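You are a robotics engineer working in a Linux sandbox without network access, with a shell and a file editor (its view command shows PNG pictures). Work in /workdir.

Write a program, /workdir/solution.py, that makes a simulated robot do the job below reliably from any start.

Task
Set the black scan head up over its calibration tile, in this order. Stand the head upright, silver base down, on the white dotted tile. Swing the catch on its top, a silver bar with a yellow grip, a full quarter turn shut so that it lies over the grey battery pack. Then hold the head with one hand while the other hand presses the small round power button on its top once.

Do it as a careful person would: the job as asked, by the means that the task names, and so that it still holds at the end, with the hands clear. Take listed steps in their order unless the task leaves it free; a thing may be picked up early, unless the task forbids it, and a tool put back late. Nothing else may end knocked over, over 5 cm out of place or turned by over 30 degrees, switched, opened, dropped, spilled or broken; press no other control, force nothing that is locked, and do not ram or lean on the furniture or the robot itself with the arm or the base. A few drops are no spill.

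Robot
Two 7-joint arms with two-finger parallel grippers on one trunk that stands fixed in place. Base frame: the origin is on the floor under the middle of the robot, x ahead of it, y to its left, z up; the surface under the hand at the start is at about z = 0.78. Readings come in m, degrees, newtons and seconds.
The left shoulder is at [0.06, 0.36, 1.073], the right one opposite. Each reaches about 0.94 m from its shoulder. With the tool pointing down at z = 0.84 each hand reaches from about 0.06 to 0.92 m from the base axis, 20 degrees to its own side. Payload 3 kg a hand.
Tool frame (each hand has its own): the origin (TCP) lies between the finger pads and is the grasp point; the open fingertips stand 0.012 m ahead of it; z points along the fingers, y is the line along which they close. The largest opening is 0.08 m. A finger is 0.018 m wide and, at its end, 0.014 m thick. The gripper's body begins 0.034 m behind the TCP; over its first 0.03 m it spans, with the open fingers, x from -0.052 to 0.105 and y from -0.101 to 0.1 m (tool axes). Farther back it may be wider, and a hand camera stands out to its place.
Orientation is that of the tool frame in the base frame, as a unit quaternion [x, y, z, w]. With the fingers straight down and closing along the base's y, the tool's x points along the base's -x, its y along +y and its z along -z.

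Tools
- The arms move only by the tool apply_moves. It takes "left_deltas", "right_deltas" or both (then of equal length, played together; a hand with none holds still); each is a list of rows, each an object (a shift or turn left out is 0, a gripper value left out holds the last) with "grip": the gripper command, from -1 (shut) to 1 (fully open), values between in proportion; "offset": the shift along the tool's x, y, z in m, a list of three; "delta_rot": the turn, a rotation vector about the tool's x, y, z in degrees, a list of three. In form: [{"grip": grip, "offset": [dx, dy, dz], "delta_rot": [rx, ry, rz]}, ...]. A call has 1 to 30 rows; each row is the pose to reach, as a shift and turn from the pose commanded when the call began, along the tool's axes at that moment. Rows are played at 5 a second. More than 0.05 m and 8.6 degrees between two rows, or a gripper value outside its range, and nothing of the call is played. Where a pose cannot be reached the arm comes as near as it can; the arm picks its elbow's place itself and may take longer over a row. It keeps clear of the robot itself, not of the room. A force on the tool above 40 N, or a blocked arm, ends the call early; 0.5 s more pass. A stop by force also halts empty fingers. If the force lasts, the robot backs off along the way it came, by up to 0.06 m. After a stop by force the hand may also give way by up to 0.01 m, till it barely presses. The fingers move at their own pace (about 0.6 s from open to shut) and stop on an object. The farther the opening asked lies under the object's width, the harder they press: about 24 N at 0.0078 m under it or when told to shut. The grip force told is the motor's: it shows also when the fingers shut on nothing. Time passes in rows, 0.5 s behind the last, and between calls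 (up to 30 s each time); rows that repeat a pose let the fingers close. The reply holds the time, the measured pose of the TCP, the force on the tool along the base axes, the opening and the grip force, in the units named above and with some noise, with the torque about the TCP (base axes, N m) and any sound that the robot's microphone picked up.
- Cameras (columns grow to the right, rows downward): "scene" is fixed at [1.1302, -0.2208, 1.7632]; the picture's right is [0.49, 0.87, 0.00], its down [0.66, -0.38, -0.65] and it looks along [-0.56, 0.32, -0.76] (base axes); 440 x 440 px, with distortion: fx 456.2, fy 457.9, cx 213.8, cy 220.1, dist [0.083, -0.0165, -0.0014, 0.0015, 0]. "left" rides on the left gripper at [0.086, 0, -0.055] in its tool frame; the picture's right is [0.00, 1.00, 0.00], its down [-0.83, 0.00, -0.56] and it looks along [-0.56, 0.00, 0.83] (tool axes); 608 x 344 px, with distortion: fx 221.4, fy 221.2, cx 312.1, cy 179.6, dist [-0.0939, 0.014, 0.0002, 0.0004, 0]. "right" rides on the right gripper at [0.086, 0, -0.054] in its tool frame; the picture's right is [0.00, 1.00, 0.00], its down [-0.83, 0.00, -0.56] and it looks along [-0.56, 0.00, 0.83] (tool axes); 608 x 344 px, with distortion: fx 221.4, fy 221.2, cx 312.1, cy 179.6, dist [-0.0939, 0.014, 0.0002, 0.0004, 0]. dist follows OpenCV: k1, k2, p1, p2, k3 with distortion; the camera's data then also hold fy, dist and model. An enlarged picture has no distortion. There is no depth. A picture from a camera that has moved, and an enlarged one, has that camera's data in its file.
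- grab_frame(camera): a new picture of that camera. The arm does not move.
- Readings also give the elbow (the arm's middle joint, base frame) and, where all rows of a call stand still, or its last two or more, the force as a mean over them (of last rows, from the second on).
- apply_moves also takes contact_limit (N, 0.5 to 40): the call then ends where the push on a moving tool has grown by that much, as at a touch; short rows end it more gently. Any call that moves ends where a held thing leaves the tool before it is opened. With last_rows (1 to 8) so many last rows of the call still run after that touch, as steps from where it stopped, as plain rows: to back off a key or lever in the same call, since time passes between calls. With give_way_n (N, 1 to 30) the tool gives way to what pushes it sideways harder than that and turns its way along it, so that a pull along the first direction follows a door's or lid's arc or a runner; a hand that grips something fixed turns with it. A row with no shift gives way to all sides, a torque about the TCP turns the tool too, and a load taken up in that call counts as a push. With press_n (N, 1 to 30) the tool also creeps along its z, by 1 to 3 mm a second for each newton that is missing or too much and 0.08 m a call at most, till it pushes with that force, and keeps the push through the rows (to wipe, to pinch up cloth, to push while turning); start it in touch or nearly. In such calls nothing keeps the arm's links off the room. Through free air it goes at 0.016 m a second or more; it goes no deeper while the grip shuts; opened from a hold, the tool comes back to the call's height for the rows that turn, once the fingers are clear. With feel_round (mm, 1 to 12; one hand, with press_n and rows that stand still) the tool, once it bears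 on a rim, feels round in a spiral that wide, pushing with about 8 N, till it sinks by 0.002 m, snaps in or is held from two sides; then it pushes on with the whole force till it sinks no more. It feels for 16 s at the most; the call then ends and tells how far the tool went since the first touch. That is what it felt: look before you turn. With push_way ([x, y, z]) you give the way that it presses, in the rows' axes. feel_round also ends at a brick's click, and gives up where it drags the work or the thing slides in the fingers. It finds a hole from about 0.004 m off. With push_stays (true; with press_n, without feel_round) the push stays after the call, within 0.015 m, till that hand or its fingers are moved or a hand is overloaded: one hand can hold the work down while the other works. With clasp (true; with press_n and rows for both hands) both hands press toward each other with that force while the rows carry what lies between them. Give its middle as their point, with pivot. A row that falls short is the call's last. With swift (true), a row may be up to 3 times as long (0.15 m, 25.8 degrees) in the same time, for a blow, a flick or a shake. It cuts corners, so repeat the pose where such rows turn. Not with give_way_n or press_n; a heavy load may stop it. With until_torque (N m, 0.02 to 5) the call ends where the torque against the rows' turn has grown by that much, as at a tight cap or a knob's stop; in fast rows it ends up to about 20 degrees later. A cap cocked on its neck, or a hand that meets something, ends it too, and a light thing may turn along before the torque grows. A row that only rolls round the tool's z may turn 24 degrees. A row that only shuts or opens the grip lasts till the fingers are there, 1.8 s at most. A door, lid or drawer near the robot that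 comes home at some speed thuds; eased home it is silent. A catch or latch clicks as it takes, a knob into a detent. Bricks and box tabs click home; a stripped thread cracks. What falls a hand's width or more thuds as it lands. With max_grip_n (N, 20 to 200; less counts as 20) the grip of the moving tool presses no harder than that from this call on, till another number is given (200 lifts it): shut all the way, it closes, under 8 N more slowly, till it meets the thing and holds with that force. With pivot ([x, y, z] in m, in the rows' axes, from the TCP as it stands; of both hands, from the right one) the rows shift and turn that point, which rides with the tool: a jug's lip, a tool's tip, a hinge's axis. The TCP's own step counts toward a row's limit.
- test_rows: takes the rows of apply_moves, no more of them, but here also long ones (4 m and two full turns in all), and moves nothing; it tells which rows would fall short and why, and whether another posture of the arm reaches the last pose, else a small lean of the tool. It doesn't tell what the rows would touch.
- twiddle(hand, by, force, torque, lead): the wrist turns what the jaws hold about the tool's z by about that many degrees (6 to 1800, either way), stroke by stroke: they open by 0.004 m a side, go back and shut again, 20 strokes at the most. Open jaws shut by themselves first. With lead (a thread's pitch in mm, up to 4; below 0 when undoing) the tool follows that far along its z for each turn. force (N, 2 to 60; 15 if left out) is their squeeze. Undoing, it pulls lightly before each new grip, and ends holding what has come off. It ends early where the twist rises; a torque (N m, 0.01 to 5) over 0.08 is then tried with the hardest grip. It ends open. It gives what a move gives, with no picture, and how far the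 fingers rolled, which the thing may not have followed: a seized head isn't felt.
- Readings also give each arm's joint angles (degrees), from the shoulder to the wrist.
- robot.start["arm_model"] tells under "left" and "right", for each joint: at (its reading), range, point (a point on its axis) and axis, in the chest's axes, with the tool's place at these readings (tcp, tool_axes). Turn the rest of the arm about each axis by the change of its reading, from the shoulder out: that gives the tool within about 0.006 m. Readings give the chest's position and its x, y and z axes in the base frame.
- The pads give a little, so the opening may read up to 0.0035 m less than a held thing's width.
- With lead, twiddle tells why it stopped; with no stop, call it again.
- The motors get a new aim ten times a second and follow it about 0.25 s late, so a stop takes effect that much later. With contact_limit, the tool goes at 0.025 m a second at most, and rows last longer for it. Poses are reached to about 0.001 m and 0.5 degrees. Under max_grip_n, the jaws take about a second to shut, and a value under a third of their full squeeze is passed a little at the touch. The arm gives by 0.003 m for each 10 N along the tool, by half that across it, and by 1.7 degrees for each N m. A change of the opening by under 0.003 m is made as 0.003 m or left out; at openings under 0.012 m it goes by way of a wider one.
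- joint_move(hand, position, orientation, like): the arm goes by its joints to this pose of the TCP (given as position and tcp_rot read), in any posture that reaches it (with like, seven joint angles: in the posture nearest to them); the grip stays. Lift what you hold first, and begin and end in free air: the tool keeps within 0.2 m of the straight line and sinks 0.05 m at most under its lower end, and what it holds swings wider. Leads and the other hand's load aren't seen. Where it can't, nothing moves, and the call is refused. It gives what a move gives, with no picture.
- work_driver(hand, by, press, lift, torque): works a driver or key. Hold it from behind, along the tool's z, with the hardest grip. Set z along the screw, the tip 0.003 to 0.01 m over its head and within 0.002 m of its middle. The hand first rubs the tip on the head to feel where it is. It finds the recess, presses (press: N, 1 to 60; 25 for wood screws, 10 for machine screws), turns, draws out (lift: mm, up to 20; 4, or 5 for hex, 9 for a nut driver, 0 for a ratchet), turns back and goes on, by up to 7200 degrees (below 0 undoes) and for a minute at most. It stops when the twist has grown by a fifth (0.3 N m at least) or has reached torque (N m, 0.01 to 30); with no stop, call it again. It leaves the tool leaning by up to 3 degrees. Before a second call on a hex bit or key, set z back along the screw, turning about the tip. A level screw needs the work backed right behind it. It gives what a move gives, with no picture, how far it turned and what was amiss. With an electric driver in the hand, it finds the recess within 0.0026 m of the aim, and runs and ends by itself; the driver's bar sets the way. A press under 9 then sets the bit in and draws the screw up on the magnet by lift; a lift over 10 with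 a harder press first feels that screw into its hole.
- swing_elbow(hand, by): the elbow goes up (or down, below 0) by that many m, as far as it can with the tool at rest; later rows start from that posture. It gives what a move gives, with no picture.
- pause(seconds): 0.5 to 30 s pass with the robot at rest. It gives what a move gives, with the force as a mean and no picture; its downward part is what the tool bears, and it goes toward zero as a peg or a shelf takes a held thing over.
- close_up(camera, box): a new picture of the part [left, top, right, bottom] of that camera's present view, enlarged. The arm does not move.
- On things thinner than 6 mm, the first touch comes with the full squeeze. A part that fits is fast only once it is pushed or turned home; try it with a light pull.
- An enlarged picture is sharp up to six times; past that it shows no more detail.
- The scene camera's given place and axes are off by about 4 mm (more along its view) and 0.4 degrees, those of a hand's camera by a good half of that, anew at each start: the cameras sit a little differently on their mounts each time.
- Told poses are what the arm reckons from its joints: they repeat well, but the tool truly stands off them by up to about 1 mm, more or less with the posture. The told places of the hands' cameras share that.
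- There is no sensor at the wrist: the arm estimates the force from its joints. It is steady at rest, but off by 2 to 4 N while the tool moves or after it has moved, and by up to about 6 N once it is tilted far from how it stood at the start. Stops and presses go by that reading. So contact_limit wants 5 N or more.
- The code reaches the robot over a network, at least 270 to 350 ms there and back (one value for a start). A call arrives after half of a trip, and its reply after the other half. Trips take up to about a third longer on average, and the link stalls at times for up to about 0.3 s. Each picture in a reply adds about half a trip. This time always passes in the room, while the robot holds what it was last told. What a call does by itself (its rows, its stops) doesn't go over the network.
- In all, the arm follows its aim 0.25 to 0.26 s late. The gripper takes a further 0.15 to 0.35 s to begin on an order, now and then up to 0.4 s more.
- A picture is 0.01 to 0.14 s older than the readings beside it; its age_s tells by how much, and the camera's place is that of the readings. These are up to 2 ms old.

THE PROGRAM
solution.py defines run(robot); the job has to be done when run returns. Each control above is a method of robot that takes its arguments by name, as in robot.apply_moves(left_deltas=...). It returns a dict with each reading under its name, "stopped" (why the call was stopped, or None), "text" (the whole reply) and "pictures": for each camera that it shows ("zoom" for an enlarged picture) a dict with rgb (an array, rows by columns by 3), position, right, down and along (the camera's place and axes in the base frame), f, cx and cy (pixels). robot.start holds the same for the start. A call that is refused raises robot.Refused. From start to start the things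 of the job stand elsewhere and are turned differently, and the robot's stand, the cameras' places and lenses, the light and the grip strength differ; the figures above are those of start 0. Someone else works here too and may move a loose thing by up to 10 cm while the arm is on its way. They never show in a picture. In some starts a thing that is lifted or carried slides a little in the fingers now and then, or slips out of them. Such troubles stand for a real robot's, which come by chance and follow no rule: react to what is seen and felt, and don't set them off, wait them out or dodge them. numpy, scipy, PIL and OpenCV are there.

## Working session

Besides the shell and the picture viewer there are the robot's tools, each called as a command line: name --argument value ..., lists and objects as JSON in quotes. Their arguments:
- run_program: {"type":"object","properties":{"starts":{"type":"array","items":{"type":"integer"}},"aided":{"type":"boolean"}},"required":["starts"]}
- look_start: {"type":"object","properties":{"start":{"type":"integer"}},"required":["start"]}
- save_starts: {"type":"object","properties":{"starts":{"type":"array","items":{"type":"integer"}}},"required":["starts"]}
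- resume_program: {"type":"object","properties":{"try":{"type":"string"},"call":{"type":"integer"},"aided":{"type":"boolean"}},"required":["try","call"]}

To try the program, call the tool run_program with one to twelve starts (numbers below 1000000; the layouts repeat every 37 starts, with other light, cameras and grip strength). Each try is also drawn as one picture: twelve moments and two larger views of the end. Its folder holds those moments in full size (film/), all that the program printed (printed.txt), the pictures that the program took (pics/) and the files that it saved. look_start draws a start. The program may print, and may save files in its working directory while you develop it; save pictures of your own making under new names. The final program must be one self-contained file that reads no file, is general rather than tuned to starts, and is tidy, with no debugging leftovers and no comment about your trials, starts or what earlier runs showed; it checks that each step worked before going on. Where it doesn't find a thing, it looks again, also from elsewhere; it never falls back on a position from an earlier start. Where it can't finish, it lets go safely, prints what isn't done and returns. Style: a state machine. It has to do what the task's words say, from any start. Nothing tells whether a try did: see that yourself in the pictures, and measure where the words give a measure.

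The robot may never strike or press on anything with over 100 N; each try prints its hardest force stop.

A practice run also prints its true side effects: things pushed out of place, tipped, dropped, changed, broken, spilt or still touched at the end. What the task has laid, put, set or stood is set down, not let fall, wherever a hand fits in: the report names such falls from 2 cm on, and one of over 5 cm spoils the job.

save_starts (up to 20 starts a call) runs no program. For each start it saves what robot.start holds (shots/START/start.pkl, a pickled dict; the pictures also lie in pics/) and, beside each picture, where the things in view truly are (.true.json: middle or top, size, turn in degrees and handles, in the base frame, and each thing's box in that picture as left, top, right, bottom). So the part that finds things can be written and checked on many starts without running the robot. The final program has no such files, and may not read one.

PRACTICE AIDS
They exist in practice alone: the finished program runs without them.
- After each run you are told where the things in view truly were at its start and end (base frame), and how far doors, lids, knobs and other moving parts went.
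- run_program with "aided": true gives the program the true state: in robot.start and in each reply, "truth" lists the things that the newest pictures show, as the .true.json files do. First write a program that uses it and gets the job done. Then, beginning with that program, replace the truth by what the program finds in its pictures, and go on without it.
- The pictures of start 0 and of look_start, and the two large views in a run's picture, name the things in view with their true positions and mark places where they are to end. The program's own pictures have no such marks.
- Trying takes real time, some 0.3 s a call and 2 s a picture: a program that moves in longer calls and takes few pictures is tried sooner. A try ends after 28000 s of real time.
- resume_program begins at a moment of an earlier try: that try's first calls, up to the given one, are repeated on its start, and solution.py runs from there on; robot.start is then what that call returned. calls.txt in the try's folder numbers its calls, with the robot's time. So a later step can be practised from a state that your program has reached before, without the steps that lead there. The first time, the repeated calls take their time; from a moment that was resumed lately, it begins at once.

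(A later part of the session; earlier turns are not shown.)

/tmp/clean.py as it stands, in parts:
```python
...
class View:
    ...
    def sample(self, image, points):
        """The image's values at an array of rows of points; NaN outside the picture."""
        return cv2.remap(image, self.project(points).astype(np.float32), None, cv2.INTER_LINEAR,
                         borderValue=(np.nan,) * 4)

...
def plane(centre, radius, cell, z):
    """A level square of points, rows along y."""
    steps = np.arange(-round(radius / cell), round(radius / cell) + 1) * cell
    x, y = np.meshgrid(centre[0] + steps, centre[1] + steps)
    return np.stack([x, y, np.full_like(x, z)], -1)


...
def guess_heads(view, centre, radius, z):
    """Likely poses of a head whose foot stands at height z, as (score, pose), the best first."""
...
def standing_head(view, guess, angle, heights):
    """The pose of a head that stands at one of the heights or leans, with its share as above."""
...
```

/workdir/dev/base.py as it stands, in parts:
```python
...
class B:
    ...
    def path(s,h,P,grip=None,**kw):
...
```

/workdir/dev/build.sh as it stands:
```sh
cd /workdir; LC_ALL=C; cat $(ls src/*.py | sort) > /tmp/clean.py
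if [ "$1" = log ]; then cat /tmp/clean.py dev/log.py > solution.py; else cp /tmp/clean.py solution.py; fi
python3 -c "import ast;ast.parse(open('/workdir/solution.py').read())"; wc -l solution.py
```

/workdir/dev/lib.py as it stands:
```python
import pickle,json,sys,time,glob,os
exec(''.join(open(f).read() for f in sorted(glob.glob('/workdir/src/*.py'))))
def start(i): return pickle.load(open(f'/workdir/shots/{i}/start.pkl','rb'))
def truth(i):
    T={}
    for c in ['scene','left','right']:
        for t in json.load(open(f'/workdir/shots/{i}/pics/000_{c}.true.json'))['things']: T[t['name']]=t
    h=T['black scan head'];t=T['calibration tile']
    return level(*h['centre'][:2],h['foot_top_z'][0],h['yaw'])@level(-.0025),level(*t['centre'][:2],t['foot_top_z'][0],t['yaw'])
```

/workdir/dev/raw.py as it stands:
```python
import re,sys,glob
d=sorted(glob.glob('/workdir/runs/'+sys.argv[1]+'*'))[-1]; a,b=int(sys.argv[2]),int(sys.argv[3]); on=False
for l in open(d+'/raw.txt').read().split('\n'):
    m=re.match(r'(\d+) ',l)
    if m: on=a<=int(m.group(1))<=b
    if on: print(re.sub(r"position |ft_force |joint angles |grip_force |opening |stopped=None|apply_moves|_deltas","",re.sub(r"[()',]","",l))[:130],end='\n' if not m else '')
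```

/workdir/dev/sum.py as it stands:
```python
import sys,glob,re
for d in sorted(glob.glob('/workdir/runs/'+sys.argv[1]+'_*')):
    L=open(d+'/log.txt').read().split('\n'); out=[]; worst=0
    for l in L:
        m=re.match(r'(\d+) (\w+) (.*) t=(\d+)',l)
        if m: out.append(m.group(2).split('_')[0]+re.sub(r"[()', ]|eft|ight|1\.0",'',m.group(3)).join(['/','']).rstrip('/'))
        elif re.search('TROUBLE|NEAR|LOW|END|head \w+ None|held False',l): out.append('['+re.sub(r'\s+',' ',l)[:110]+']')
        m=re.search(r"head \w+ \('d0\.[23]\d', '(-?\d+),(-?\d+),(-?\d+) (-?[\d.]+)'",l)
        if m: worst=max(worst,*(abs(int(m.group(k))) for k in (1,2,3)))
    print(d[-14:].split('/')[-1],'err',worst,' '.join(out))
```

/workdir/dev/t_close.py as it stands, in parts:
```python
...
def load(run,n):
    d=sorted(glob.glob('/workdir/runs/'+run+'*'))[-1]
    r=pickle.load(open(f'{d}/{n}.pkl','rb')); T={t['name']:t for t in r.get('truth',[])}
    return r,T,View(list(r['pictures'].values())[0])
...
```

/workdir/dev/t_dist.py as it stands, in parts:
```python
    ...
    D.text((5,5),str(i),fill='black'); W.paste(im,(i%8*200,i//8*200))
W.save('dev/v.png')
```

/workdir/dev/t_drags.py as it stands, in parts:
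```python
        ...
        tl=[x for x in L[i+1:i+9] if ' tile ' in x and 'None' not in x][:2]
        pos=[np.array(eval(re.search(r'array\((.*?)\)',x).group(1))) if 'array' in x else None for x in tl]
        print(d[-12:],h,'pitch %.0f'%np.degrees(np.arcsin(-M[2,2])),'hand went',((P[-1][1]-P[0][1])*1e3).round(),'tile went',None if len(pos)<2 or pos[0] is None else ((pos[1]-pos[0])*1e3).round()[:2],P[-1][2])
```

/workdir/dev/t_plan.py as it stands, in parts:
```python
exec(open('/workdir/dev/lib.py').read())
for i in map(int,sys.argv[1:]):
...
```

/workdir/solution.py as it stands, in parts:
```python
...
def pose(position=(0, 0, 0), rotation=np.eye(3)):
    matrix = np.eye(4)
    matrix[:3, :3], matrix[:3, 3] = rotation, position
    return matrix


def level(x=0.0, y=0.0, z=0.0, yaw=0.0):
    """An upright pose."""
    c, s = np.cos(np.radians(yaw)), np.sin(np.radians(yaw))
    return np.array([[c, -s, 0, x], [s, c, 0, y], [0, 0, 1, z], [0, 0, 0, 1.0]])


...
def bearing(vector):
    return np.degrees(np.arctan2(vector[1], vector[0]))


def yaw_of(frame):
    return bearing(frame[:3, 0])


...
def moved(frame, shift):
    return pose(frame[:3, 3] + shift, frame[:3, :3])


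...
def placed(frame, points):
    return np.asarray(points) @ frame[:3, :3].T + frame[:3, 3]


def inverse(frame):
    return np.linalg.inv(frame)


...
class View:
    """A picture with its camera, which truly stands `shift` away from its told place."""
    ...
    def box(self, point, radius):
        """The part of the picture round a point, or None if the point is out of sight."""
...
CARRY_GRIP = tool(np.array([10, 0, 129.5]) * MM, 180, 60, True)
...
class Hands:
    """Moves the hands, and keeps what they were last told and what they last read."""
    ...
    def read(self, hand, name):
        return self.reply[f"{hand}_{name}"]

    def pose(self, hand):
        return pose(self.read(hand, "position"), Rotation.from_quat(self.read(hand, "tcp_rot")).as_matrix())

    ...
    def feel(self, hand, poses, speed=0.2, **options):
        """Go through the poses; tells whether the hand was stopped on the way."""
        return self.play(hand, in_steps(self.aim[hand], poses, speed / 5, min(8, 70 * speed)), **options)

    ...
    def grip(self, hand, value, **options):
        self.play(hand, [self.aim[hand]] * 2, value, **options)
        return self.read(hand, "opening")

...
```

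run_program --starts '[227,251,254,238,234,237,240,264]'

```text
start 227: the program ran to its end; ended at 271 s after 159 calls; force stops 0; side effects: none; picture: runs/036_start227/film.png
truly, at the start (base frame, m): black scan head middle [0.646, 0.12, 0.868], turned 85.0 degrees; calibration tile middle [0.938, 0.095, 0.788], turned 136.0 degrees; pack catch lever middle [0.658, 0.12, 0.964], turned to 90.0 degrees (shut 0.0, open 90.0); scan head power button middle [0.631, 0.169, 0.923], slid to -0.0 (shut 0.0, open 0.002); battery pack middle [0.643, 0.082, 0.939], turned 85.0 degrees
truly, at the end (base frame, m): black scan head middle [0.941, 0.099, 0.884], turned 66.0 degrees; calibration tile middle [0.941, 0.097, 0.788], turned 155.0 degrees; pack catch lever middle [0.937, 0.089, 0.98], turned to 0.0 degrees (shut 0.0, open 90.0); scan head power button middle [0.944, 0.151, 0.939], slid to -0.0 (shut 0.0, open 0.002); battery pack middle [0.926, 0.064, 0.955], turned 66.0 degrees
truly, parts that move: pack catch lever turns from 0 (shut) to 90 (open) degrees: 90 at the start, -0 to 90 on the way, 0 at the end; scan head power button slides from 0 (shut) to 2 (open) mm: -0 at the start, -0 to 1.4 on the way, -0 at the end; emergency stop button slides from 0 (shut) to 8 (open) mm: 0 at the start, 0 to 0 on the way, 0 at the end; reset button slides from 0 (shut) to 4 (open) mm: -0 at the start, -0 to -0 on the way, -0 at the end; hatch down button slides from 0 (shut) to 4 (open) mm: -0 at the start, -0 to -0 on the way, -0 at the end
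Done: the head stands on the tile
Done: the catch is shut
Done: the power button was pressed
Done: the tile is in its place

start 251: the program ran to its end; ended at 276 s after 166 calls; force stops 0; side effects: none; picture: runs/036_start251/film.png
truly, at the start (base frame, m): black scan head middle [0.383, -0.115, 0.868], turned -142.0 degrees; calibration tile middle [0.921, 0.211, 0.788], turned 48.0 degrees; pack catch lever middle [0.374, -0.106, 0.964], turned to 90.0 degrees (shut 0.0, open 90.0); scan head power button middle [0.357, -0.16, 0.923], slid to -0.0 (shut 0.0, open 0.002); battery pack middle [0.413, -0.092, 0.939], turned -142.0 degrees
truly, at the end (base frame, m): black scan head middle [0.929, 0.223, 0.884], turned 64.0 degrees; calibration tile middle [0.92, 0.215, 0.788], turned 64.0 degrees; pack catch lever middle [0.925, 0.214, 0.98], turned to 0.0 degrees (shut 0.0, open 90.0); scan head power button middle [0.933, 0.275, 0.939], slid to -0.0 (shut 0.0, open 0.002); battery pack middle [0.913, 0.189, 0.956], turned 64.0 degrees
truly, parts that move: pack catch lever turns from 0 (shut) to 90 (open) degrees: 90 at the start, -0 to 90 on the way, 0 at the end; scan head power button slides from 0 (shut) to 2 (open) mm: -0 at the start, -0 to 1.5 on the way, -0 at the end; parts scale tare button slides from 0 (shut) to 2 (open) mm: -0 at the start, -0 to -0 on the way, -0 at the end; reset button slides from 0 (shut) to 4 (open) mm: -0 at the start, -0 to -0 on the way, -0 at the end; hatch down button slides from 0 (shut) to 4 (open) mm: -0 at the start, -0 to -0 on the way, -0 at the end
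carry_head: the left hand was stopped: stopped in row 5 (left hand): the held thing left the tool; the commanded pose is now the measured one
recover: the left hand is caught on the head
Done: the head stands on the tile
Done: the catch is shut
Done: the power button was pressed
Done: the tile is in its place

start 254: the program ran to its end; ended at 233 s after 135 calls; force stops 0; side effects: none; picture: runs/036_start254/film.png
truly, at the start (base frame, m): black scan head middle [0.523, -0.023, 0.868], turned -51.0 degrees; calibration tile middle [0.94, 0.18, 0.788], turned 147.0 degrees; pack catch lever middle [0.515, -0.033, 0.964], turned to 90.0 degrees (shut 0.0, open 90.0); scan head power button middle [0.569, -0.049, 0.923], slid to -0.0 (shut 0.0, open 0.002); battery pack middle [0.499, 0.006, 0.939], turned -51.0 degrees; wire brush middle [0.576, -0.301, 0.8], turned 139.0 degrees
truly, at the end (base frame, m): black scan head middle [0.937, 0.179, 0.884], turned 68.0 degrees; calibration tile middle [0.938, 0.18, 0.788], turned 157.0 degrees; pack catch lever middle [0.933, 0.169, 0.98], turned to 0.0 degrees (shut 0.0, open 90.0); scan head power button middle [0.937, 0.231, 0.939], slid to -0.0 (shut 0.0, open 0.002); battery pack middle [0.923, 0.144, 0.955], turned 68.0 degrees
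truly, parts that move: pack catch lever turns from 0 (shut) to 90 (open) degrees: 90 at the start, -0 to 90 on the way, 0 at the end; scan head power button slides from 0 (shut) to 2 (open) mm: -0 at the start, -0 to 1.5 on the way, -0 at the end; emergency stop button slides from 0 (shut) to 8 (open) mm: 0 at the start, 0 to 0 on the way, 0 at the end
Done: the head stands on the tile
Done: the catch is shut
Done: the power button was pressed
Done: the tile is in its place

start 238: the program ran to its end; ended at 219 s after 129 calls; force stops 0; side effects: none; picture: runs/036_start238/film.png
truly, at the start (base frame, m): black scan head middle [0.461, -0.078, 0.868], turned 65.0 degrees; calibration tile middle [0.881, 0.273, 0.788], turned -37.0 degrees; pack catch lever middle [0.473, -0.082, 0.964], turned to 90.0 degrees (shut 0.0, open 90.0); scan head power button middle [0.464, -0.026, 0.923], slid to -0.0 (shut 0.0, open 0.002); battery pack middle [0.445, -0.113, 0.939], turned 65.0 degrees
truly, at the end (base frame, m): black scan head middle [0.875, 0.26, 0.884], turned 126.0 degrees; calibration tile middle [0.873, 0.262, 0.788], turned -54.0 degrees; pack catch lever middle [0.881, 0.251, 0.98], turned to 0.0 degrees (shut 0.0, open 90.0); scan head power button middle [0.83, 0.288, 0.939], slid to -0.0 (shut 0.0, open 0.002); battery pack middle [0.897, 0.23, 0.955], turned 126.0 degrees
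truly, parts that move: pack catch lever turns from 0 (shut) to 90 (open) degrees: 90 at the start, -0 to 90 on the way, 0 at the end; scan head power button slides from 0 (shut) to 2 (open) mm: -0 at the start, -0 to 1.4 on the way, -0 at the end
Done: the head stands on the tile
Done: the catch is shut
Done: the power button was pressed
Done: the tile is in its place

start 234: the program ran to its end; ended at 172 s after 103 calls; force stops 0; side effects: none; picture: runs/036_start234/film.png
truly, at the start (base frame, m): black scan head middle [0.502, 0.016, 0.868], turned 150.0 degrees; calibration tile middle [0.823, 0.168, 0.788], turned -165.0 degrees; pack catch lever middle [0.506, 0.027, 0.964], turned to 90.0 degrees (shut 0.0, open 90.0); scan head power button middle [0.45, 0.023, 0.923], slid to -0.0 (shut 0.0, open 0.002); battery pack middle [0.535, -0.003, 0.939], turned 150.0 degrees
truly, at the end (base frame, m): black scan head middle [0.819, 0.16, 0.884], turned -94.0 degrees; calibration tile middle [0.823, 0.166, 0.788], turned 176.0 degrees; pack catch lever middle [0.819, 0.17, 0.98], turned to 0.0 degrees (shut 0.0, open 90.0); scan head power button middle [0.834, 0.11, 0.939], slid to -0.0 (shut 0.0, open 0.002); battery pack middle [0.821, 0.197, 0.955], turned -94.0 degrees
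truly, parts that move: pack catch lever turns from 0 (shut) to 90 (open) degrees: 90 at the start, -0 to 90 on the way, 0 at the end; scan head power button slides from 0 (shut) to 2 (open) mm: -0 at the start, -0 to 1.5 on the way, -0 at the end
Done: the head stands on the tile
Done: the catch is shut
Done: the power button was pressed
Done: the tile is in its place

start 237: the program ran to its end; ended at 187 s after 109 calls; force stops 0; side effects: none; picture: runs/036_start237/film.png
truly, at the start (base frame, m): black scan head middle [0.737, -0.121, 0.868], turned 115.0 degrees; calibration tile middle [0.807, 0.059, 0.788], turned 82.0 degrees; pack catch lever middle [0.748, -0.114, 0.964], turned to 90.0 degrees (shut 0.0, open 90.0); scan head power button middle [0.699, -0.084, 0.923], slid to -0.0 (shut 0.0, open 0.002)
truly, at the end (base frame, m): black scan head middle [0.777, 0.059, 0.884], turned 98.0 degrees; calibration tile middle [0.777, 0.055, 0.788], turned 82.0 degrees; pack catch lever middle [0.779, 0.048, 0.98], turned to 0.0 degrees (shut 0.0, open 90.0); scan head power button middle [0.752, 0.104, 0.939], slid to -0.0 (shut 0.0, open 0.002); battery pack middle [0.783, 0.021, 0.955], turned 98.0 degrees; marker pen middle [0.707, -0.283, 0.789], turned 147.0 degrees
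truly, parts that move: pack catch lever turns from 0 (shut) to 90 (open) degrees: 90 at the start, -0 to 90 on the way, 0 at the end; scan head power button slides from 0 (shut) to 2 (open) mm: -0 at the start, -0 to 1.5 on the way, -0 at the end; emergency stop button slides from 0 (shut) to 8 (open) mm: 0 at the start, 0 to 0 on the way, 0 at the end
Done: the head stands on the tile
Done: the catch is shut
Done: the power button was pressed
Done: the tile is in its place

start 240: the program ran to its end; ended at 155 s after 87 calls; force stops 0; side effects: none; picture: runs/036_start240/film.png
truly, at the start (base frame, m): black scan head middle [0.529, -0.209, 0.868], turned -111.0 degrees; calibration tile middle [0.74, 0.193, 0.788], turned -153.0 degrees; pack catch lever middle [0.517, -0.206, 0.964], turned to 90.0 degrees (shut 0.0, open 90.0); scan head power button middle [0.53, -0.261, 0.923], slid to -0.0 (shut 0.0, open 0.002); battery pack middle [0.543, -0.173, 0.939], turned -111.0 degrees
truly, at the end (base frame, m): black scan head middle [0.74, 0.188, 0.884], turned -108.0 degrees; calibration tile middle [0.74, 0.193, 0.788], turned -153.0 degrees; pack catch lever middle [0.743, 0.198, 0.98], turned to 0.0 degrees (shut 0.0, open 90.0); scan head power button middle [0.743, 0.136, 0.939], slid to -0.0 (shut 0.0, open 0.002); battery pack middle [0.752, 0.224, 0.955], turned -108.0 degrees; red thread cap middle [0.73, 0.359, 0.796], turned -83.0 degrees; welded bracket middle [0.725, 0.4, 0.815], turned -83.0 degrees
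truly, parts that move: pack catch lever turns from 0 (shut) to 90 (open) degrees: 90 at the start, -0 to 90 on the way, 0 at the end; scan head power button slides from 0 (shut) to 2 (open) mm: -0 at the start, -0 to 1.5 on the way, -0 at the end; emergency stop button slides from 0 (shut) to 8 (open) mm: 0 at the start, 0 to 0 on the way, 0 at the end; reset button slides from 0 (shut) to 4 (open) mm: -0 at the start, -0 to -0 on the way, -0 at the end; hatch down button slides from 0 (shut) to 4 (open) mm: -0 at the start, -0 to -0 on the way, -0 at the end; near clamp lever turns from 0 (shut) to 90 (open) degrees: 0 at the start, 0 to 0 on the way, 0 at the end; air supply valve turns from 0 (shut) to 90 (open) degrees: 90 at the start, 90 to 90 on the way, 90 at the end; hatch up button slides from 0 (shut) to 4 (open) mm: -0 at the start, -0 to -0 on the way, -0 at the end
Done: the head stands on the tile
Done: the catch is shut
Done: the power button was pressed
Done: the tile is in its place

start 264: the program ran to its end; ended at 246 s after 143 calls; force stops 0; side effects: none; picture: runs/036_start264/film.png
truly, at the start (base frame, m): black scan head middle [0.646, 0.12, 0.868], turned 85.0 degrees; calibration tile middle [0.938, 0.095, 0.788], turned 136.0 degrees; pack catch lever middle [0.658, 0.12, 0.964], turned to 90.0 degrees (shut 0.0, open 90.0); scan head power button middle [0.631, 0.169, 0.923], slid to -0.0 (shut 0.0, open 0.002); battery pack middle [0.643, 0.082, 0.939], turned 85.0 degrees
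truly, at the end (base frame, m): black scan head middle [0.94, 0.096, 0.884], turned 57.0 degrees; calibration tile middle [0.938, 0.096, 0.788], turned 147.0 degrees; pack catch lever middle [0.934, 0.087, 0.98], turned to 0.0 degrees (shut 0.0, open 90.0); scan head power button middle [0.951, 0.147, 0.939], slid to -0.0 (shut 0.0, open 0.002); battery pack middle [0.919, 0.065, 0.955], turned 57.0 degrees
truly, parts that move: pack catch lever turns from 0 (shut) to 90 (open) degrees: 90 at the start, -0 to 90 on the way, 0 at the end; scan head power button slides from 0 (shut) to 2 (open) mm: -0 at the start, -0 to 1.4 on the way, -0 at the end; emergency stop button slides from 0 (shut) to 8 (open) mm: 0 at the start, 0 to 0 on the way, 0 at the end; reset button slides from 0 (shut) to 4 (open) mm: -0 at the start, -0 to -0 on the way, -0 at the end; hatch down button slides from 0 (shut) to 4 (open) mm: -0 at the start, -0 to -0 on the way, -0 at the end
Done: the head stands on the tile
Done: the catch is shut
Done: the power button was pressed
Done: the tile is in its place
```

```bash
cd /workdir && python3 dev/sum.py 036 2>/dev/null | cut -c1-330; cut -c1-150 runs/036_start251/log.txt | sed -n 4,42p; n=$(grep -m1 TROUBLE runs/036_start251/log.txt | cut -d' ' -f1); python3 dev/raw.py 036_start251 $((n-2)) $((n+22)) | cut -c1-250 | sed 's/the force on the tool.*com/F/'
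```

```text
036_start227 err 0 survey carry/l drag/l drag/l drag/l carry/l shut press push survey recover
036_start234 err 0 survey drag/l carry/l shut press push survey recover
036_start237 err 0 survey carry/r drag/l carry/l shut press recover
036_start238 err 0 survey [3 head left None False] drag/l drag/l carry/r shut press push survey recover
036_start240 err 0 survey slide/l carry/l shut press recover
036_start251 err 0 survey drag/l carry/l [36 TROUBLE the left hand was stopped: stopped in row 5 (left hand): the held thing left the tool; the commande] recover [47 TROUBLE the left hand is caught on the head] recover survey carry/l shut shut press push survey recover
036_start254 err 0 survey carry/r drag/l carry/l shut press push survey recover
036_start264 err 0 survey carry/l drag/l drag/l carry/l shut press push survey recover
3   head left ('d0.59', array([ 0.386, -0.113,  0.78 ]), 'tilt 0', 82.0, True) False
3 drag_tile ('left', 1.0) t=0 real 8
9   tile left ('d0.34', array([0.918, 0.212, 0.78 ]))
11   tile left ('d0.19', array([0.919, 0.211, 0.78 ]))
22   tile left ('d0.33', array([0.726, 0.295, 0.78 ]))
23 carry_head ('left', 1.0) t=37 real 37
28   head left ('d0.32', array([ 0.384, -0.115,  0.78 ]), 'tilt 0', 90.0, True) False
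30   head left ('d0.26', array([ 0.384, -0.114,  0.78 ]), 'tilt 0', 88.0, True) False
35   held True [  9.6  -0.4 130.6] tilt 4.1 False 24.1
36   TROUBLE the left hand was stopped: stopped in row 5 (left hand): the held thing left the tool; the commanded pose is now the measured one
36 recover  t=60 real 59
47   TROUBLE the left hand is caught on the head
47 recover  t=78 real 75
56 survey  t=94 real 87
61   tile left None
63   tile right ('d1.08', array([0.734, 0.301, 0.78 ]))
65   head left ('d0.47', array([ 0.368, -0.119,  0.78 ]), 'tilt 0', 90.0, False) False
65 carry_head ('left', 1.0) t=94 real 98
70   head left ('d0.32', array([ 0.368, -0.118,  0.78 ]), 'tilt 0', 90.0, False) False
72   head left ('d0.26', array([ 0.368, -0.118,  0.78 ]), 'tilt 0', 88.0, False) False
77   held True [  8.4  -0.3 129.5] tilt 5.4 False 22.9
80   tile left None
83   tile right None
85   tile scene ('d1.17', array([0.727, 0.297, 0.78 ]))
86   held True [  9.8  -0.5 130.2] tilt 6.8 False 22.9
88   held True [  9.9  -1.6 131.2] tilt 7.2 False 23.1
92   held True [  9.7  -1.  131. ] tilt 7.4 False 23.5
100   head left ('d0.32', array([0.733, 0.298, 0.796]), 'tilt 0', 90.0, False) False
101 shut_catch  t=154 real 169
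106   head left ('d0.36', array([0.735, 0.298, 0.796]), 'tilt 0', 88.0, False) False
113   head left ('d0.36', array([0.736, 0.301, 0.796]), 'tilt 0', 8.0, False) False
114 shut_catch  t=179 real 195
118   head left ('d0.37', array([0.737, 0.302, 0.796]), 'tilt 0', 6.0, False) False
125   head left ('d0.37', array([0.737, 0.301, 0.796]), 'tilt 0', 2.0, False) False
126 press_button  t=197 real 212
131   head right ('d0.33', array([0.738, 0.303, 0.796]), 'tilt 0', 0.0, False) False
133   head right ('d0.27', array([0.739, 0.303, 0.796]), 'tilt 0', 0.0, False) False
147   head right ('d0.33', array([0.739, 0.303, 0.796]), 'tilt 0', 0.0, True) False
148 push_tile  t=242 real 258
34  {left: 3}     [[0.3763 -0.1202 0.938] [-0.8 -0.8 -20.3] 0.0739 24.1 [43.7 19.7 22.0 114.5 -41.7 62.7 -51.6]]
36  {left: 28} stopped=stopped in row 5 left hand: the held thing left the tool; the commanded pose is now the measured one    [[0.4204 -0.0769 0.9552] [-2.7 -3.4 -4.1] 0.0533 23.8 [40.7 18.4 18.7 112.6 -35.1 67.4 -41.1]]
37 joint_move {hand: right}     [[0.3605 -0.4697 1.3729] [0.0 -1.2 0.0] 0.0799 0.0 [-11.0 -33.9 -5.1 105.5 -3.0 108.4 4.2]]
38  {left: 2}     [[0.4195 -0.0751 0.9529] [-0.3 1.8 -2.2] 0.0799 0.1 [40.5 18.8 18.8 112.2 -34.4 68.2 -42.0]]
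39  {left: 1 contact_limit: 7}     [[0.3977 -0.0971 0.9526] [-0.7 0.5 -2.7] 0.0799 0.0 [42.7 20.3 20.0 110.1 -33.9 70.2 -39.7]]
40  {left: 2 contact_limit: 7} stopped=stopped in row 1 left hand: Fm    [[0.3978 -0.0972 0.9539] [-0.5 -1.1 -2.6] 0.0799 0.1 [42.6 20.1 20.0 110.2 -33.9 70.1 -39.7]]
    heard: click
41  {left: 1}     [[0.399 -0.0997 0.9539] [-1.1 0.6 -3.4] 0.0799 0.1 [43.0 20.4 19.9 109.8 -34.6 70.2 -38.9]]
42  {left: 1 contact_limit: 7} stopped=stopped in row 1 left hand: Fm    [[0.3873 -0.1098 0.9533] [-2.1 -0.5 -1.0] 0.0799 0.0 [44.0 21.1 20.4 108.9 -34.5 71.0 -37.7]]
43  {left: 2 contact_limit: 7} stopped=stopped in row 1 left hand: Fm    [[0.3875 -0.1105 0.9548] [-2.3 0.3 -1.3] 0.0799 0.0 [44.1 21.0 20.4 108.8 -34.6 71.2 -37.7]]
44  {left: 1}     [[0.3873 -0.1093 0.9528] [-1.0 -0.8 -0.2] 0.0799 0.0 [44.0 21.1 20.4 109.0 -34.5 71.1 -37.6]]
45  {left: 1 contact_limit: 7} stopped=stopped in row 1 left hand: Fm    [[0.3821 -0.1149 0.953] [-1.6 -1.0 -1.3] 0.0799 0.1 [44.5 21.5 20.7 108.4 -34.4 71.5 -37.1]]
46  {left: 2 contact_limit: 7} stopped=stopped in row 1 left hand: Fm    [[0.382 -0.1153 0.9537] [-0.6 -1.0 -2.4] 0.0799 0.0 [44.5 21.5 20.7 108.3 -34.4 71.6 -37.1]]
47  {left: 1}     [[0.3831 -0.1147 0.9535] [-0.6 -1.0 -3.6] 0.0799 0.1 [44.4 21.6 20.7 108.2 -34.4 71.6 -37.2]]
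48 joint_move {hand: right}     [[0.3606 -0.4697 1.3728] [0.3 -2.3 0.1] 0.0799 0.1 [-11.0 -34.0 -5.1 105.5 -3.0 108.3 4.0]]
49  {left: 2}     [[0.3831 -0.1147 0.9535] [-0.5 -0.9 -3.7] 0.0799 0.1 [44.5 21.6 20.7 108.2 -34.4 71.6 -37.2]]
50  {left: 1 contact_limit: 7}     [[0.3615 -0.1354 0.9511] [2.1 1.9 -6.6] 0.0799 0.0 [46.7 23.4 21.6 105.9 -34.3 73.3 -34.9]]
51  {left: 2 contact_limit: 7} stopped=stopped in row 1 left hand: Fm    [[0.3601 -0.1371 0.9526] [-2.3 -0.7 -2.2] 0.0799 0.0 [46.8 23.3 21.7 105.9 -34.4 73.3 -34.7]]
52  {left: 1}     [[0.3613 -0.1356 0.9523] [-1.5 -0.7 -3.2] 0.0799 0.1 [46.6 23.7 21.7 105.2 -33.7 74.3 -35.7]]
53  {left: 1 contact_limit: 7}     [[0.3385 -0.1584 0.9523] [-1.9 -0.2 -3.0] 0.0799 0.0 [49.1 26.0 22.6 101.8 -33.4 76.7 -33.6]]
54  {left: 2 contact_limit: 7}     [[0.3248 -0.1843 1.0125] [-1.6 0.7 -4.6] 0.0799 0.0 [51.4 25.6 23.9 93.3 -31.6 85.5 -35.5]]
55  {left: 1}     [[0.3248 -0.1843 1.0147] [-0.3 0.9 -3.9] 0.0799 0.0 [51.4 25.5 23.9 93.2 -31.6 85.7 -35.6]]
56  {left: 4}     [[0.326 -0.1844 1.16] [-0.2 -0.2 -2.7] 0.0799 0.0 [53.0 22.2 24.8 76.9 -30.4 103.2 -43.2]]
```

View /workdir/runs/036_start251/film.png

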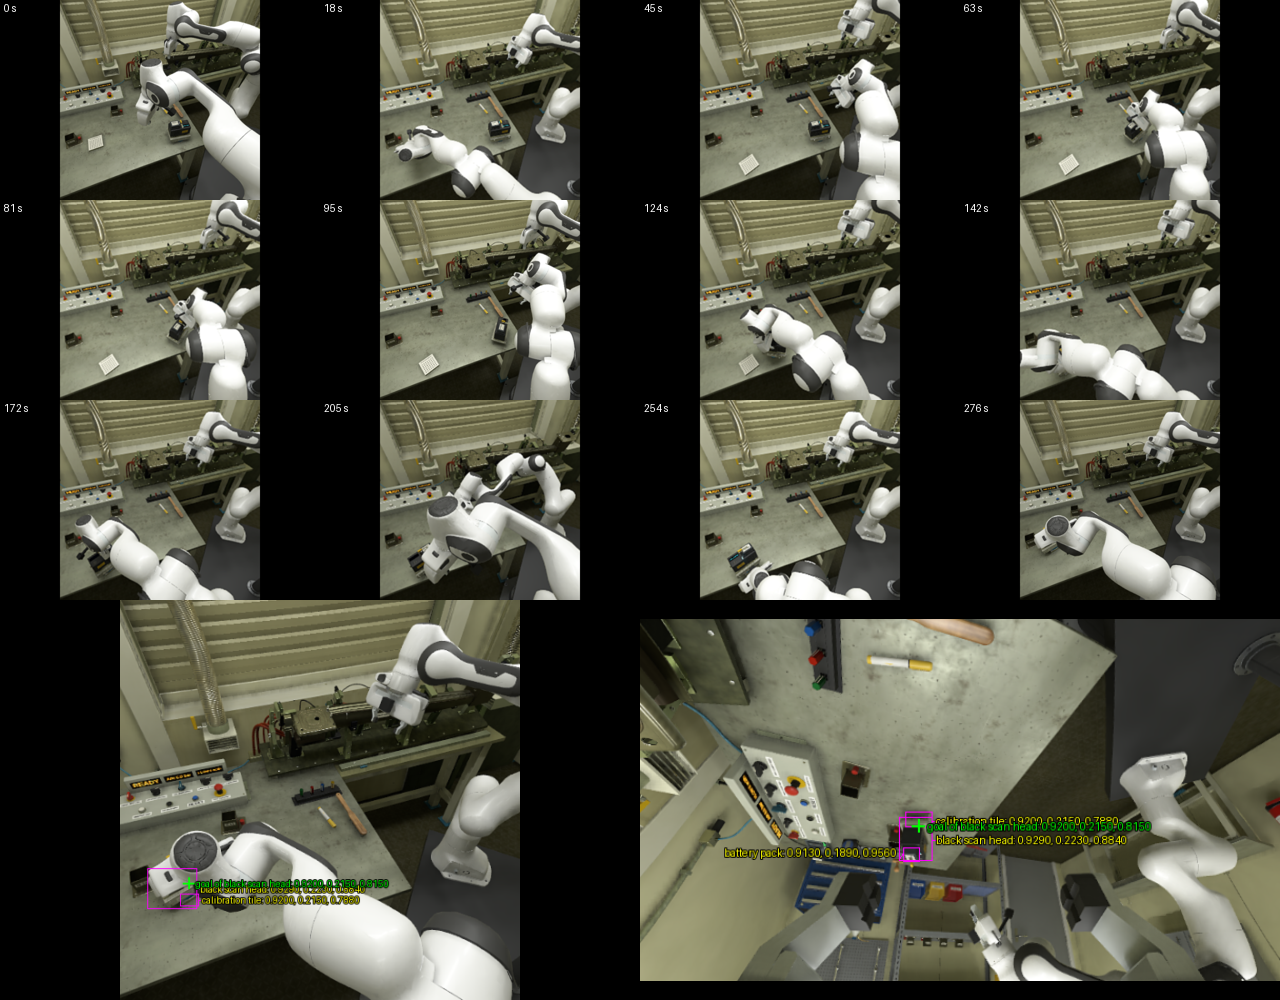

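```bash
cd /workdir && cat > dev/ex25.py <<'E'


def run(robot):
    H=Hands(robot); hand='left'
    def tr(tag):
        out=[]
        for c in (hand,'scene'):
            r=robot.grab_frame(camera=c); out.append(r['pictures'][c])
            T={t['name']:t for t in r.get('truth',[])}
            if c=='scene' or 'black scan head' in T:
                h=T.get('black scan head')
                if h and c==hand:
                    F=level(*h['centre'][:2],.78,h['yaw']); D=inverse(F)@H.pose(hand)
                    print(tag,h['centre'],h['yaw'],'tilt',h['tilt'],h['foot_top_z'],'hand in head',(D[:3,3]*1e3).round(),round(bearing(D[:3,2])),H.read(hand,'ft_force'),H.read(hand,'opening'),[(k,T[k]['centre'],T[k].get('now')) for k in T if 'catch' in k or 'power' in k],H.clicks)
        z=robot.close_up(camera='scene',box=View(out[1]).box(H.pose(hand)[:3,3]-[0,0,.05],.13))['pictures']['zoom']['rgb']
        a=out[0]['rgb']; return np.hstack([a,cv2.resize(z,(344,344))])
    ims=[tr('slipped')]
    H.grip(hand,1); ims.append(tr('opened'))
    axes = level(yaw=yaw_of(H.aim[hand] @ inverse(CARRY_GRIP)))
    H.feel(hand, [moved(H.aim[hand], placed(axes, [0.03, -.008, 0]))], contact_limit=7); ims.append(tr('drawn'))
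    H.feel(hand, [moved(H.aim[hand], placed(axes, [0.03, 0, 0.06]))], contact_limit=7); tr('risen')
    cv2.imwrite('look.png',np.vstack(ims)[...,::-1])
E
sh dev/build.sh; cat dev/ex25.py >> solution.py; cut -c1-200 runs/036_start251/calls.txt | sed -n 34,38p
```

```text
1697 solution.py
34 57.3 s apply_moves
35 57.7 s grab_frame
36 60.4 s apply_moves
37 63.1 s joint_move
38 65.7 s apply_moves
```

resume_program --try "runs/036_start251" --call 36 --aided true

```text
start 251: the program ran to its end; ended at 73 s after 15 calls; force stops 0; side effects: calibration tile was pushed out of place; pack catch is still touched; picture: runs/037_start251/film.png
truly, at the start (base frame, m): black scan head middle [0.383, -0.115, 0.868], turned -142.0 degrees; calibration tile middle [0.921, 0.211, 0.788], turned 48.0 degrees; pack catch lever middle [0.374, -0.106, 0.964], turned to 90.0 degrees (shut 0.0, open 90.0); scan head power button middle [0.357, -0.16, 0.923], slid to -0.0 (shut 0.0, open 0.002); battery pack middle [0.413, -0.092, 0.939], turned -142.0 degrees
truly, at the end (base frame, m): black scan head middle [0.394, -0.106, 0.868], turned -108.0 degrees; calibration tile middle [0.729, 0.296, 0.788], turned 66.0 degrees; pack catch lever middle [0.383, -0.101, 0.964], turned to 77.5 degrees (shut 0.0, open 90.0); scan head power button middle [0.397, -0.158, 0.923], slid to -0.0 (shut 0.0, open 0.002); battery pack middle [0.405, -0.069, 0.941], turned -108.0 degrees; wire brush middle [0.506, -0.371, 0.8], turned 139.0 degrees; marker pen middle [0.601, -0.318, 0.789], turned 147.0 degrees
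truly, parts that move: pack catch lever turns from 0 (shut) to 90 (open) degrees: 90 at the start, 66.1 to 90 on the way, 77.5 at the end; scan head power button slides from 0 (shut) to 2 (open) mm: -0 at the start, -0 to -0 on the way, -0 at the end; reset button slides from 0 (shut) to 4 (open) mm: -0 at the start, -0 to -0 on the way, -0 at the end; hatch down button slides from 0 (shut) to 4 (open) mm: -0 at the start, -0 to -0 on the way, -0 at the end
slipped [0.408, -0.104, 0.873] -111.0 tilt 6 [0.776, 0.97] hand in head [-30.   2. 175.] 166 [-2.7, -3.4, -4.1] 0.0533 [('pack catch lever', [0.408, -0.094, 0.969], 66.1), ('scan head power button', [0.413, -0.154, 0.928], -0.0)] 0
opened [0.398, -0.106, 0.868] -110.0 tilt 0 [0.78, 0.957] hand in head [-36.  10. 173.] 167 [0.0, 0.9, -1.3] 0.0799 [('pack catch lever', [0.388, -0.099, 0.964], 67.6), ('scan head power button', [0.4, -0.158, 0.923], -0.0)] 0
drawn [0.398, -0.106, 0.868] -110.0 tilt 0 [0.78, 0.957] hand in head [ -8.  -3. 172.] 167 [0.5, -0.2, -5.0] 0.0799 [('pack catch lever', [0.387, -0.101, 0.964], 78.5), ('scan head power button', [0.4, -0.158, 0.923], -0.0)] 0
risen [0.394, -0.106, 0.868] -108.0 tilt 0 [0.78, 0.957] hand in head [ -9.   0. 173.] 164 [-4.4, 0.7, -4.6] 0.0799 [('pack catch lever', [0.383, -0.101, 0.964], 77.5), ('scan head power button', [0.397, -0.158, 0.923], -0.0)] 0
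```

View /workdir/runs/037_start251/look.png

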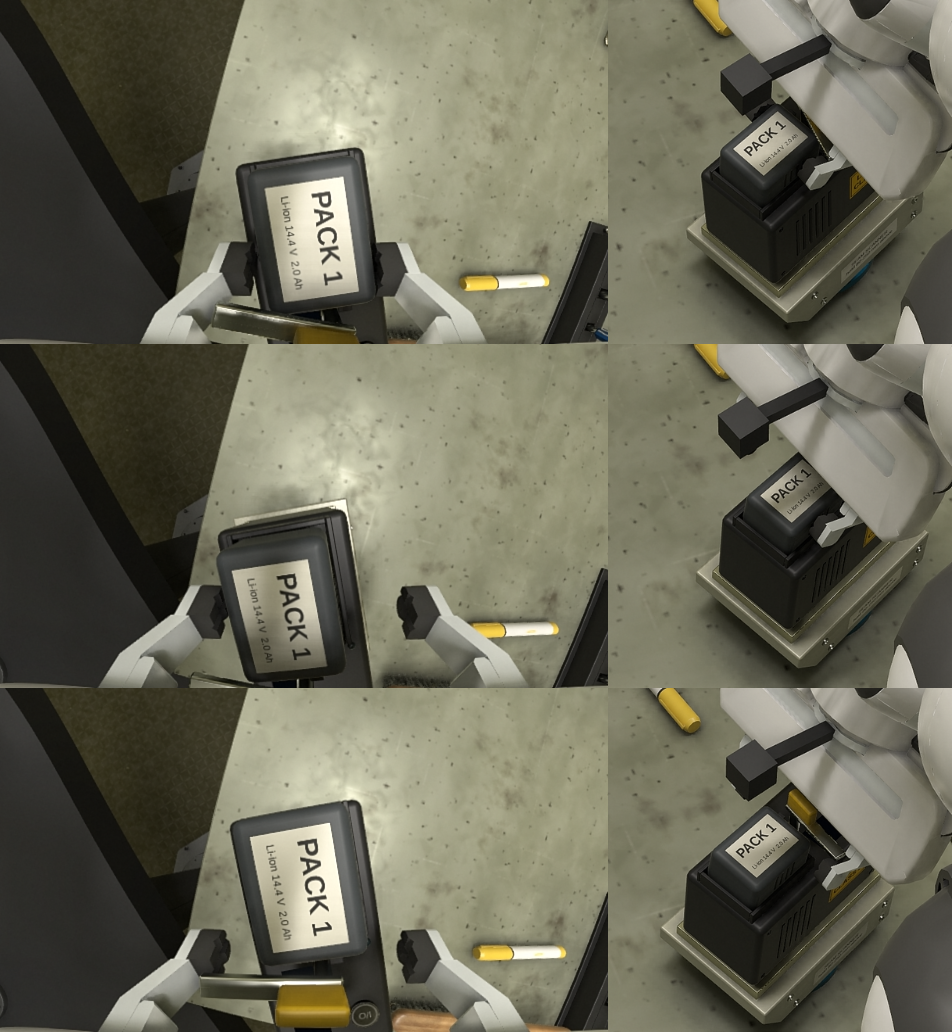

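```bash
cd /workdir && grep -h "heard" runs/036_start251/raw.txt | sort | uniq -c; grep -n -B2 "heard" runs/036_start251/raw.txt | cut -c1-110 | grep -v position; ls runs/036_start251/pics | head -30; for d in runs/036_start2*; do echo $d $(grep " head " $d/log.txt | grep -o "True)\|False)\|None)" | uniq | tr -d '\n'); done
```

```text
      3     heard: click
53-40 apply_moves {'left_deltas': 2, 'contact_limit': 7} stopped=stopped in row 1 (left hand): the force on th
55:    heard: click
--
160-122 apply_moves {'left_deltas': 8} stopped=None
162:    heard: click
--
189-141 apply_moves {'left_deltas': 16, 'contact_limit': 10} stopped=stopped in row 16 (left hand): the force 
191:    heard: click
000_left.json
000_left.png
000_right.json
000_right.png
000_scene.json
000_scene.png
001_zoom.json
001_zoom.png
002_zoom.json
002_zoom.png
003_zoom.json
003_zoom.png
010_left.json
010_left.png
011_zoom.json
011_zoom.png
013_left.json
013_left.png
026_left.json
026_left.png
027_zoom.json
027_zoom.png
035_left.json
035_left.png
037_left.json
037_left.png
044_left.json
044_left.png
072_left.json
072_left.png
runs/036_start227 True)False)
runs/036_start234 True)None)False)
runs/036_start237 True)False)
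runs/036_start238 True)None)True)
runs/036_start240 True)None)True)False)
runs/036_start251 True)False)True)
runs/036_start254 None)True)False)
runs/036_start264 True)False)
```

```bash
cd /workdir && grep " head " runs/036_start238/log.txt | cut -c1-120; python3 - <<'E'
exec(open('/workdir/dev/lib.py').read())
def crop(run,n):
    r=pickle.load(open(f'runs/{run}/p{n:03d}.pkl','rb')); v=View(list(r['pictures'].values())[0])
    l=[l for l in open(f'runs/{run}/log.txt') if l.startswith(f'{n}   head')][0]
    import re; p=np.array(eval(re.search(r'array\((.*?)\)',l).group(1)))
    g=guess_heads(v,p,.1,p[2])[0][1]; a=float(l.split(',')[-2]); h=standing_head(v,g,a,(p[2],))[0]
    pts=placed(h,plane([.03,0],.06,.0005,.142)); im=np.nan_to_num(v.sample(v.rgb,pts))[::-1].astype(np.uint8).copy()
    cv2.putText(im,f'{run[-3:]} {n}',(3,14),0,.5,(255,0,0),1); return im
A=[crop('036_start251',n) for n in (28,70,100,131,147)]
import re
ns=[int(l.split()[0]) for l in open('runs/036_start238/log.txt') if '  head' in l and 'None False' not in l]
B=[crop('036_start238',n) for n in [ns[1]]+ns[-5:-1]]
cv2.imwrite('dev/v.png',np.vstack([np.hstack(A),np.hstack(B)])[...,::-1])
E
```

```text
3   head left None False
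4   head right ('d0.56', array([ 0.461, -0.079,  0.78 ]), 'tilt 0', 90.0, True) False
48   head right ('d0.32', array([ 0.46 , -0.079,  0.78 ]), 'tilt 0', 90.0, True) False
50   head right ('d0.26', array([ 0.46 , -0.079,  0.78 ]), 'tilt 0', 88.0, True) False
75   head right ('d0.32', array([0.631, 0.11 , 0.796]), 'tilt 0', 90.0, True) False
81   head left ('d0.36', array([0.632, 0.109, 0.796]), 'tilt 0', 90.0, True) False
88   head left ('d0.36', array([0.632, 0.109, 0.796]), 'tilt 0', 0.0, True) False
94   head right ('d0.34', array([0.63 , 0.109, 0.796]), 'tilt 0', 0.0, True) False
96   head right ('d0.27', array([0.63 , 0.109, 0.796]), 'tilt 0', 0.0, None) False
110   head right ('d0.34', array([0.631, 0.109, 0.796]), 'tilt 0', 0.0, True) False
129   head left ('d0.47', array([0.876, 0.257, 0.796]), 'tilt 0', 0.0, True) False
```

View /workdir/dev/v.png

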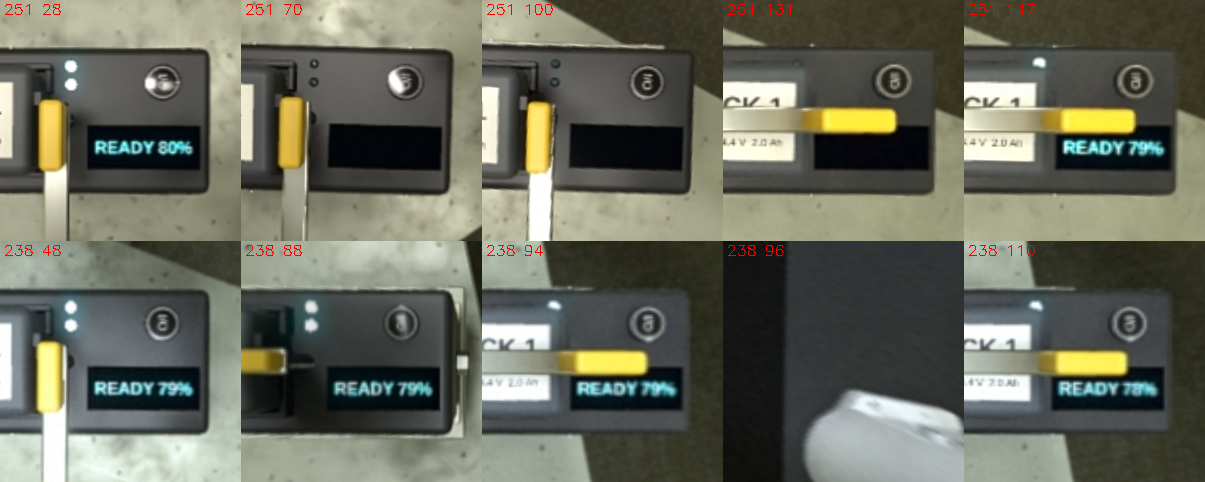

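```bash
cd /workdir && cat > dev/t_lit.py <<'E'
import sys,glob,re,os
for d in sorted(sum((glob.glob('/workdir/runs/'+a+'_*') for a in sys.argv[1:]),[])):
    if not os.path.exists(d+'/raw.txt'): continue
    L=open(d+'/log.txt').read().split('\n'); raw=open(d+'/raw.txt').read().split('\n')
    i=[k for k,l in enumerate(L) if 'press_button' in l]
    if not i: continue
    n0=int(L[i[0]].split()[0]); seq=''
    for k,l in enumerate(L):
        m=re.search(r"head \w+ .*, (True|False|None)\)",l)
        if m: seq+=m.group(1)[0]
        if k in i: seq+='|'
    out=[]
    for k,r in enumerate(raw):
        m=re.match(r"(\d+) apply_moves \{'(\w+)_deltas': (\d+), 'contact_limit': (10|7)\} stopped=(.*)",r)
        if m and n0<int(m.group(1))<n0+20:
            v=dict(eval(raw[k+1])); row=re.search(r'row (\d+)',m.group(5))
            out.append((row and int(row.group(1)),v['position'][2],v['ft_force'][2],sum('heard' in x for x in raw[k+2:k+4] if x.startswith(' ')) if raw[k+2].startswith(' ') else 0))
    print(d[-12:],seq,out)
E
python3 dev/t_lit.py 028 032 036; python3 dev/raw.py 036_start238 96 110 | cut -c1-200| sed 's/the force on the tool.*com/F/'; printf 'def run(robot):\n    pass\n' > solution.py
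```

```text
/028_start60 TTNTTTTTTTTT|TTFF [(16, 0.9534, 0.1, 1)]
/028_start61 TTTTTT|TNF [(16, 0.9537, 2.7, 1)]
/028_start62 TTTTTT|TTF [(None, 0.9536, 8.4, 1)]
/028_start63 TTTTTTTTT|TNTT [(16, 0.9537, 2.9, 1)]
/028_start64 TTNTTTTTT|TNF [(None, 0.9536, 12.8, 1)]
/028_start65 TTTTTT|TTF [(None, 0.9533, 9.2, 1)]
/028_start66 TTTTTTTTT|TTFF [(16, 0.9534, 5.4, 1)]
/028_start67 NTTTTT|TTFF [(16, 0.954, 2.9, 1)]
/028_start68 TTTTTTTTTTTTTTT|TNFF [(16, 0.9533, 0.5, 1)]
/028_start69 TTTTTTTTT|TNFF [(16, 0.953, 1.4, 1)]
/028_start70 TTTTTT|TTFF [(16, 0.9535, 2.7, 1)]
/028_start73 TTTTTT|TNFF [(16, 0.9538, 1.7, 1)]
032_start224 TTTTTTTTT|TNFF [(16, 0.9536, 1.5, 1)]
032_start225 TTTTTTTTT|TNFF [(16, 0.9534, 1.9, 1)]
032_start226 TTNTTTTTT|TNFF [(None, 0.9535, 10.3, 1)]
032_start227 TTTTTTTTTTTT|TTFF [(16, 0.9537, 1.5, 1)]
032_start238 TTTTTT|TNFF [(16, 0.9544, 1.3, 1)]
032_start242 TTNTTTTTT|TNTT [(16, 0.9541, -0.5, 1)]
032_start243 TTTTTT|TNFF [(16, 0.9532, -3.4, 1)]
032_start245 TTNTTTTTT|TNFF [(16, 0.9535, 2.3, 1)]
032_start253 TTTTTTTTT|TNFF [(None, 0.9533, 6.1, 1)]
032_start254 NTTTTTTTT|TTFF [(15, 0.9538, 4.2, 1)]
032_start258 TTTTTT|TNFF [(None, 0.9523, 7.7, 1)]
036_start227 TTTTTTTTT|TTFF [(16, 0.9538, 2.3, 1)]
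036_start234 TTTTTT|TNFF [(None, 0.9532, 9.8, 1)]
036_start237 TTTTTTTTT|TTF [(16, 0.954, 3.9, 1)]
036_start238 TTTTTT|TNTT [(16, 0.9542, 0.5, 1)]
036_start240 TTNTTTTTT|TTF [(16, 0.9535, 2.9, 1)]
036_start251 TTTFFFFFFFF|FFTT [(16, 0.9528, 4.8, 1)]
036_start254 NTTTTTTTT|TTFF [(16, 0.9535, 1.1, 1)]
036_start264 TTTTTTTTT|TTFF [(16, 0.9536, 3.7, 1)]
97  {right: 1}     [[0.6894 0.0212 0.9361] [-0.8 -1.0 1.2] 0.0799 0.2 [2.9 62.5 24.7 59.0 44.5 87.0 62.2]]
98  {right: 2 contact_limit: 8}     [[0.6663 0.0564 0.9204] [-0.2 -0.7 0.4] 0.0799 0.1 [4.8 61.0 25.5 64.5 45.7 81.8 60.5]]
99  {right: 2}     [[0.667 0.056 0.9202] [-0.1 -0.6 0.6] 0.0741 21.8 [4.8 61.2 25.5 64.2 45.7 81.9 60.6]]
100 joint_move {hand: left}     [[0.5625 0.1534 1.1597] [2.0 2.1 -1.5] 0.0799 0.0 [9.3 -17.5 12.2 134.4 11.2 33.5 -12.7]]
102  {left: 4}     [[0.5612 0.1542 1.0157] [1.7 1.2 -0.8] 0.0 16.7 [11.4 -5.1 12.5 145.4 14.8 9.5 -16.3]]
103  {left: 4}     [[0.5887 0.1405 0.9706] [1.9 1.4 -0.6] 0.0 17.8 [11.5 5.5 12.2 141.0 9.9 3.4 -12.9]]
104  {left: 16 contact_limit: 10} stopped=stopped in row 16 left hand: the force on the tool changed by as much as was asked; the     [[0.5882 0.1405 0.9542] [1.2 1.7 0.5] 0.0 17.5 [11.5 7.8 12.3 141.
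    heard: click
105  {left: 11}     [[0.5909 0.1392 1.16] [2.5 1.3 -1.4] 0.0 16.9 [9.8 -11.8 12.0 128.7 8.3 33.7 -10.0]]
106  {left: 2}     [[0.5909 0.1393 1.1597] [2.3 1.2 -1.4] 0.0799 0.0 [9.8 -11.8 12.0 128.7 8.4 33.6 -10.0]]
107 joint_move {hand: left}     [[0.4202 0.36 1.2928] [1.4 0.4 -1.0] 0.0799 0.0 [-2.4 -33.1 1.6 117.9 1.0 95.0 -50.9]]
108  {right: 2}     [[0.667 0.0559 0.9202] [0.1 -0.7 0.8] 0.0799 0.1 [4.8 61.2 25.5 64.2 45.7 81.9 60.6]]
109  {right: 8}     [[0.6917 0.0184 1.0211] [-0.5 -1.7 -0.7] 0.0799 0.0 [9.5 46.2 17.6 64.5 31.9 81.8 71.3]]
```

resume_program --try "runs/036_start251" --call 56

```text
start 251: the program ran to its end; ended at 94 s after 0 calls; force stops 0; side effects: calibration tile was pushed out of place; picture: runs/038_start251/film.png
truly, at the start (base frame, m): black scan head middle [0.383, -0.115, 0.868], turned -142.0 degrees; calibration tile middle [0.921, 0.211, 0.788], turned 48.0 degrees; pack catch lever middle [0.374, -0.106, 0.964], turned to 90.0 degrees (shut 0.0, open 90.0); scan head power button middle [0.357, -0.16, 0.923], slid to -0.0 (shut 0.0, open 0.002); battery pack middle [0.413, -0.092, 0.939], turned -142.0 degrees
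truly, at the end (base frame, m): black scan head middle [0.369, -0.119, 0.868], turned -81.0 degrees; calibration tile middle [0.729, 0.296, 0.788], turned 66.0 degrees; pack catch lever middle [0.357, -0.123, 0.964], turned to 90.0 degrees (shut 0.0, open 90.0); scan head power button middle [0.396, -0.164, 0.923], slid to -0.0 (shut 0.0, open 0.002); battery pack middle [0.362, -0.082, 0.941], turned -82.0 degrees; wire brush middle [0.506, -0.371, 0.8], turned 139.0 degrees
truly, parts that move: pack catch lever turns from 0 (shut) to 90 (open) degrees: 90 at the start, 66.1 to 90 on the way, 90 at the end; scan head power button slides from 0 (shut) to 2 (open) mm: -0 at the start, -0 to -0 on the way, -0 at the end
```

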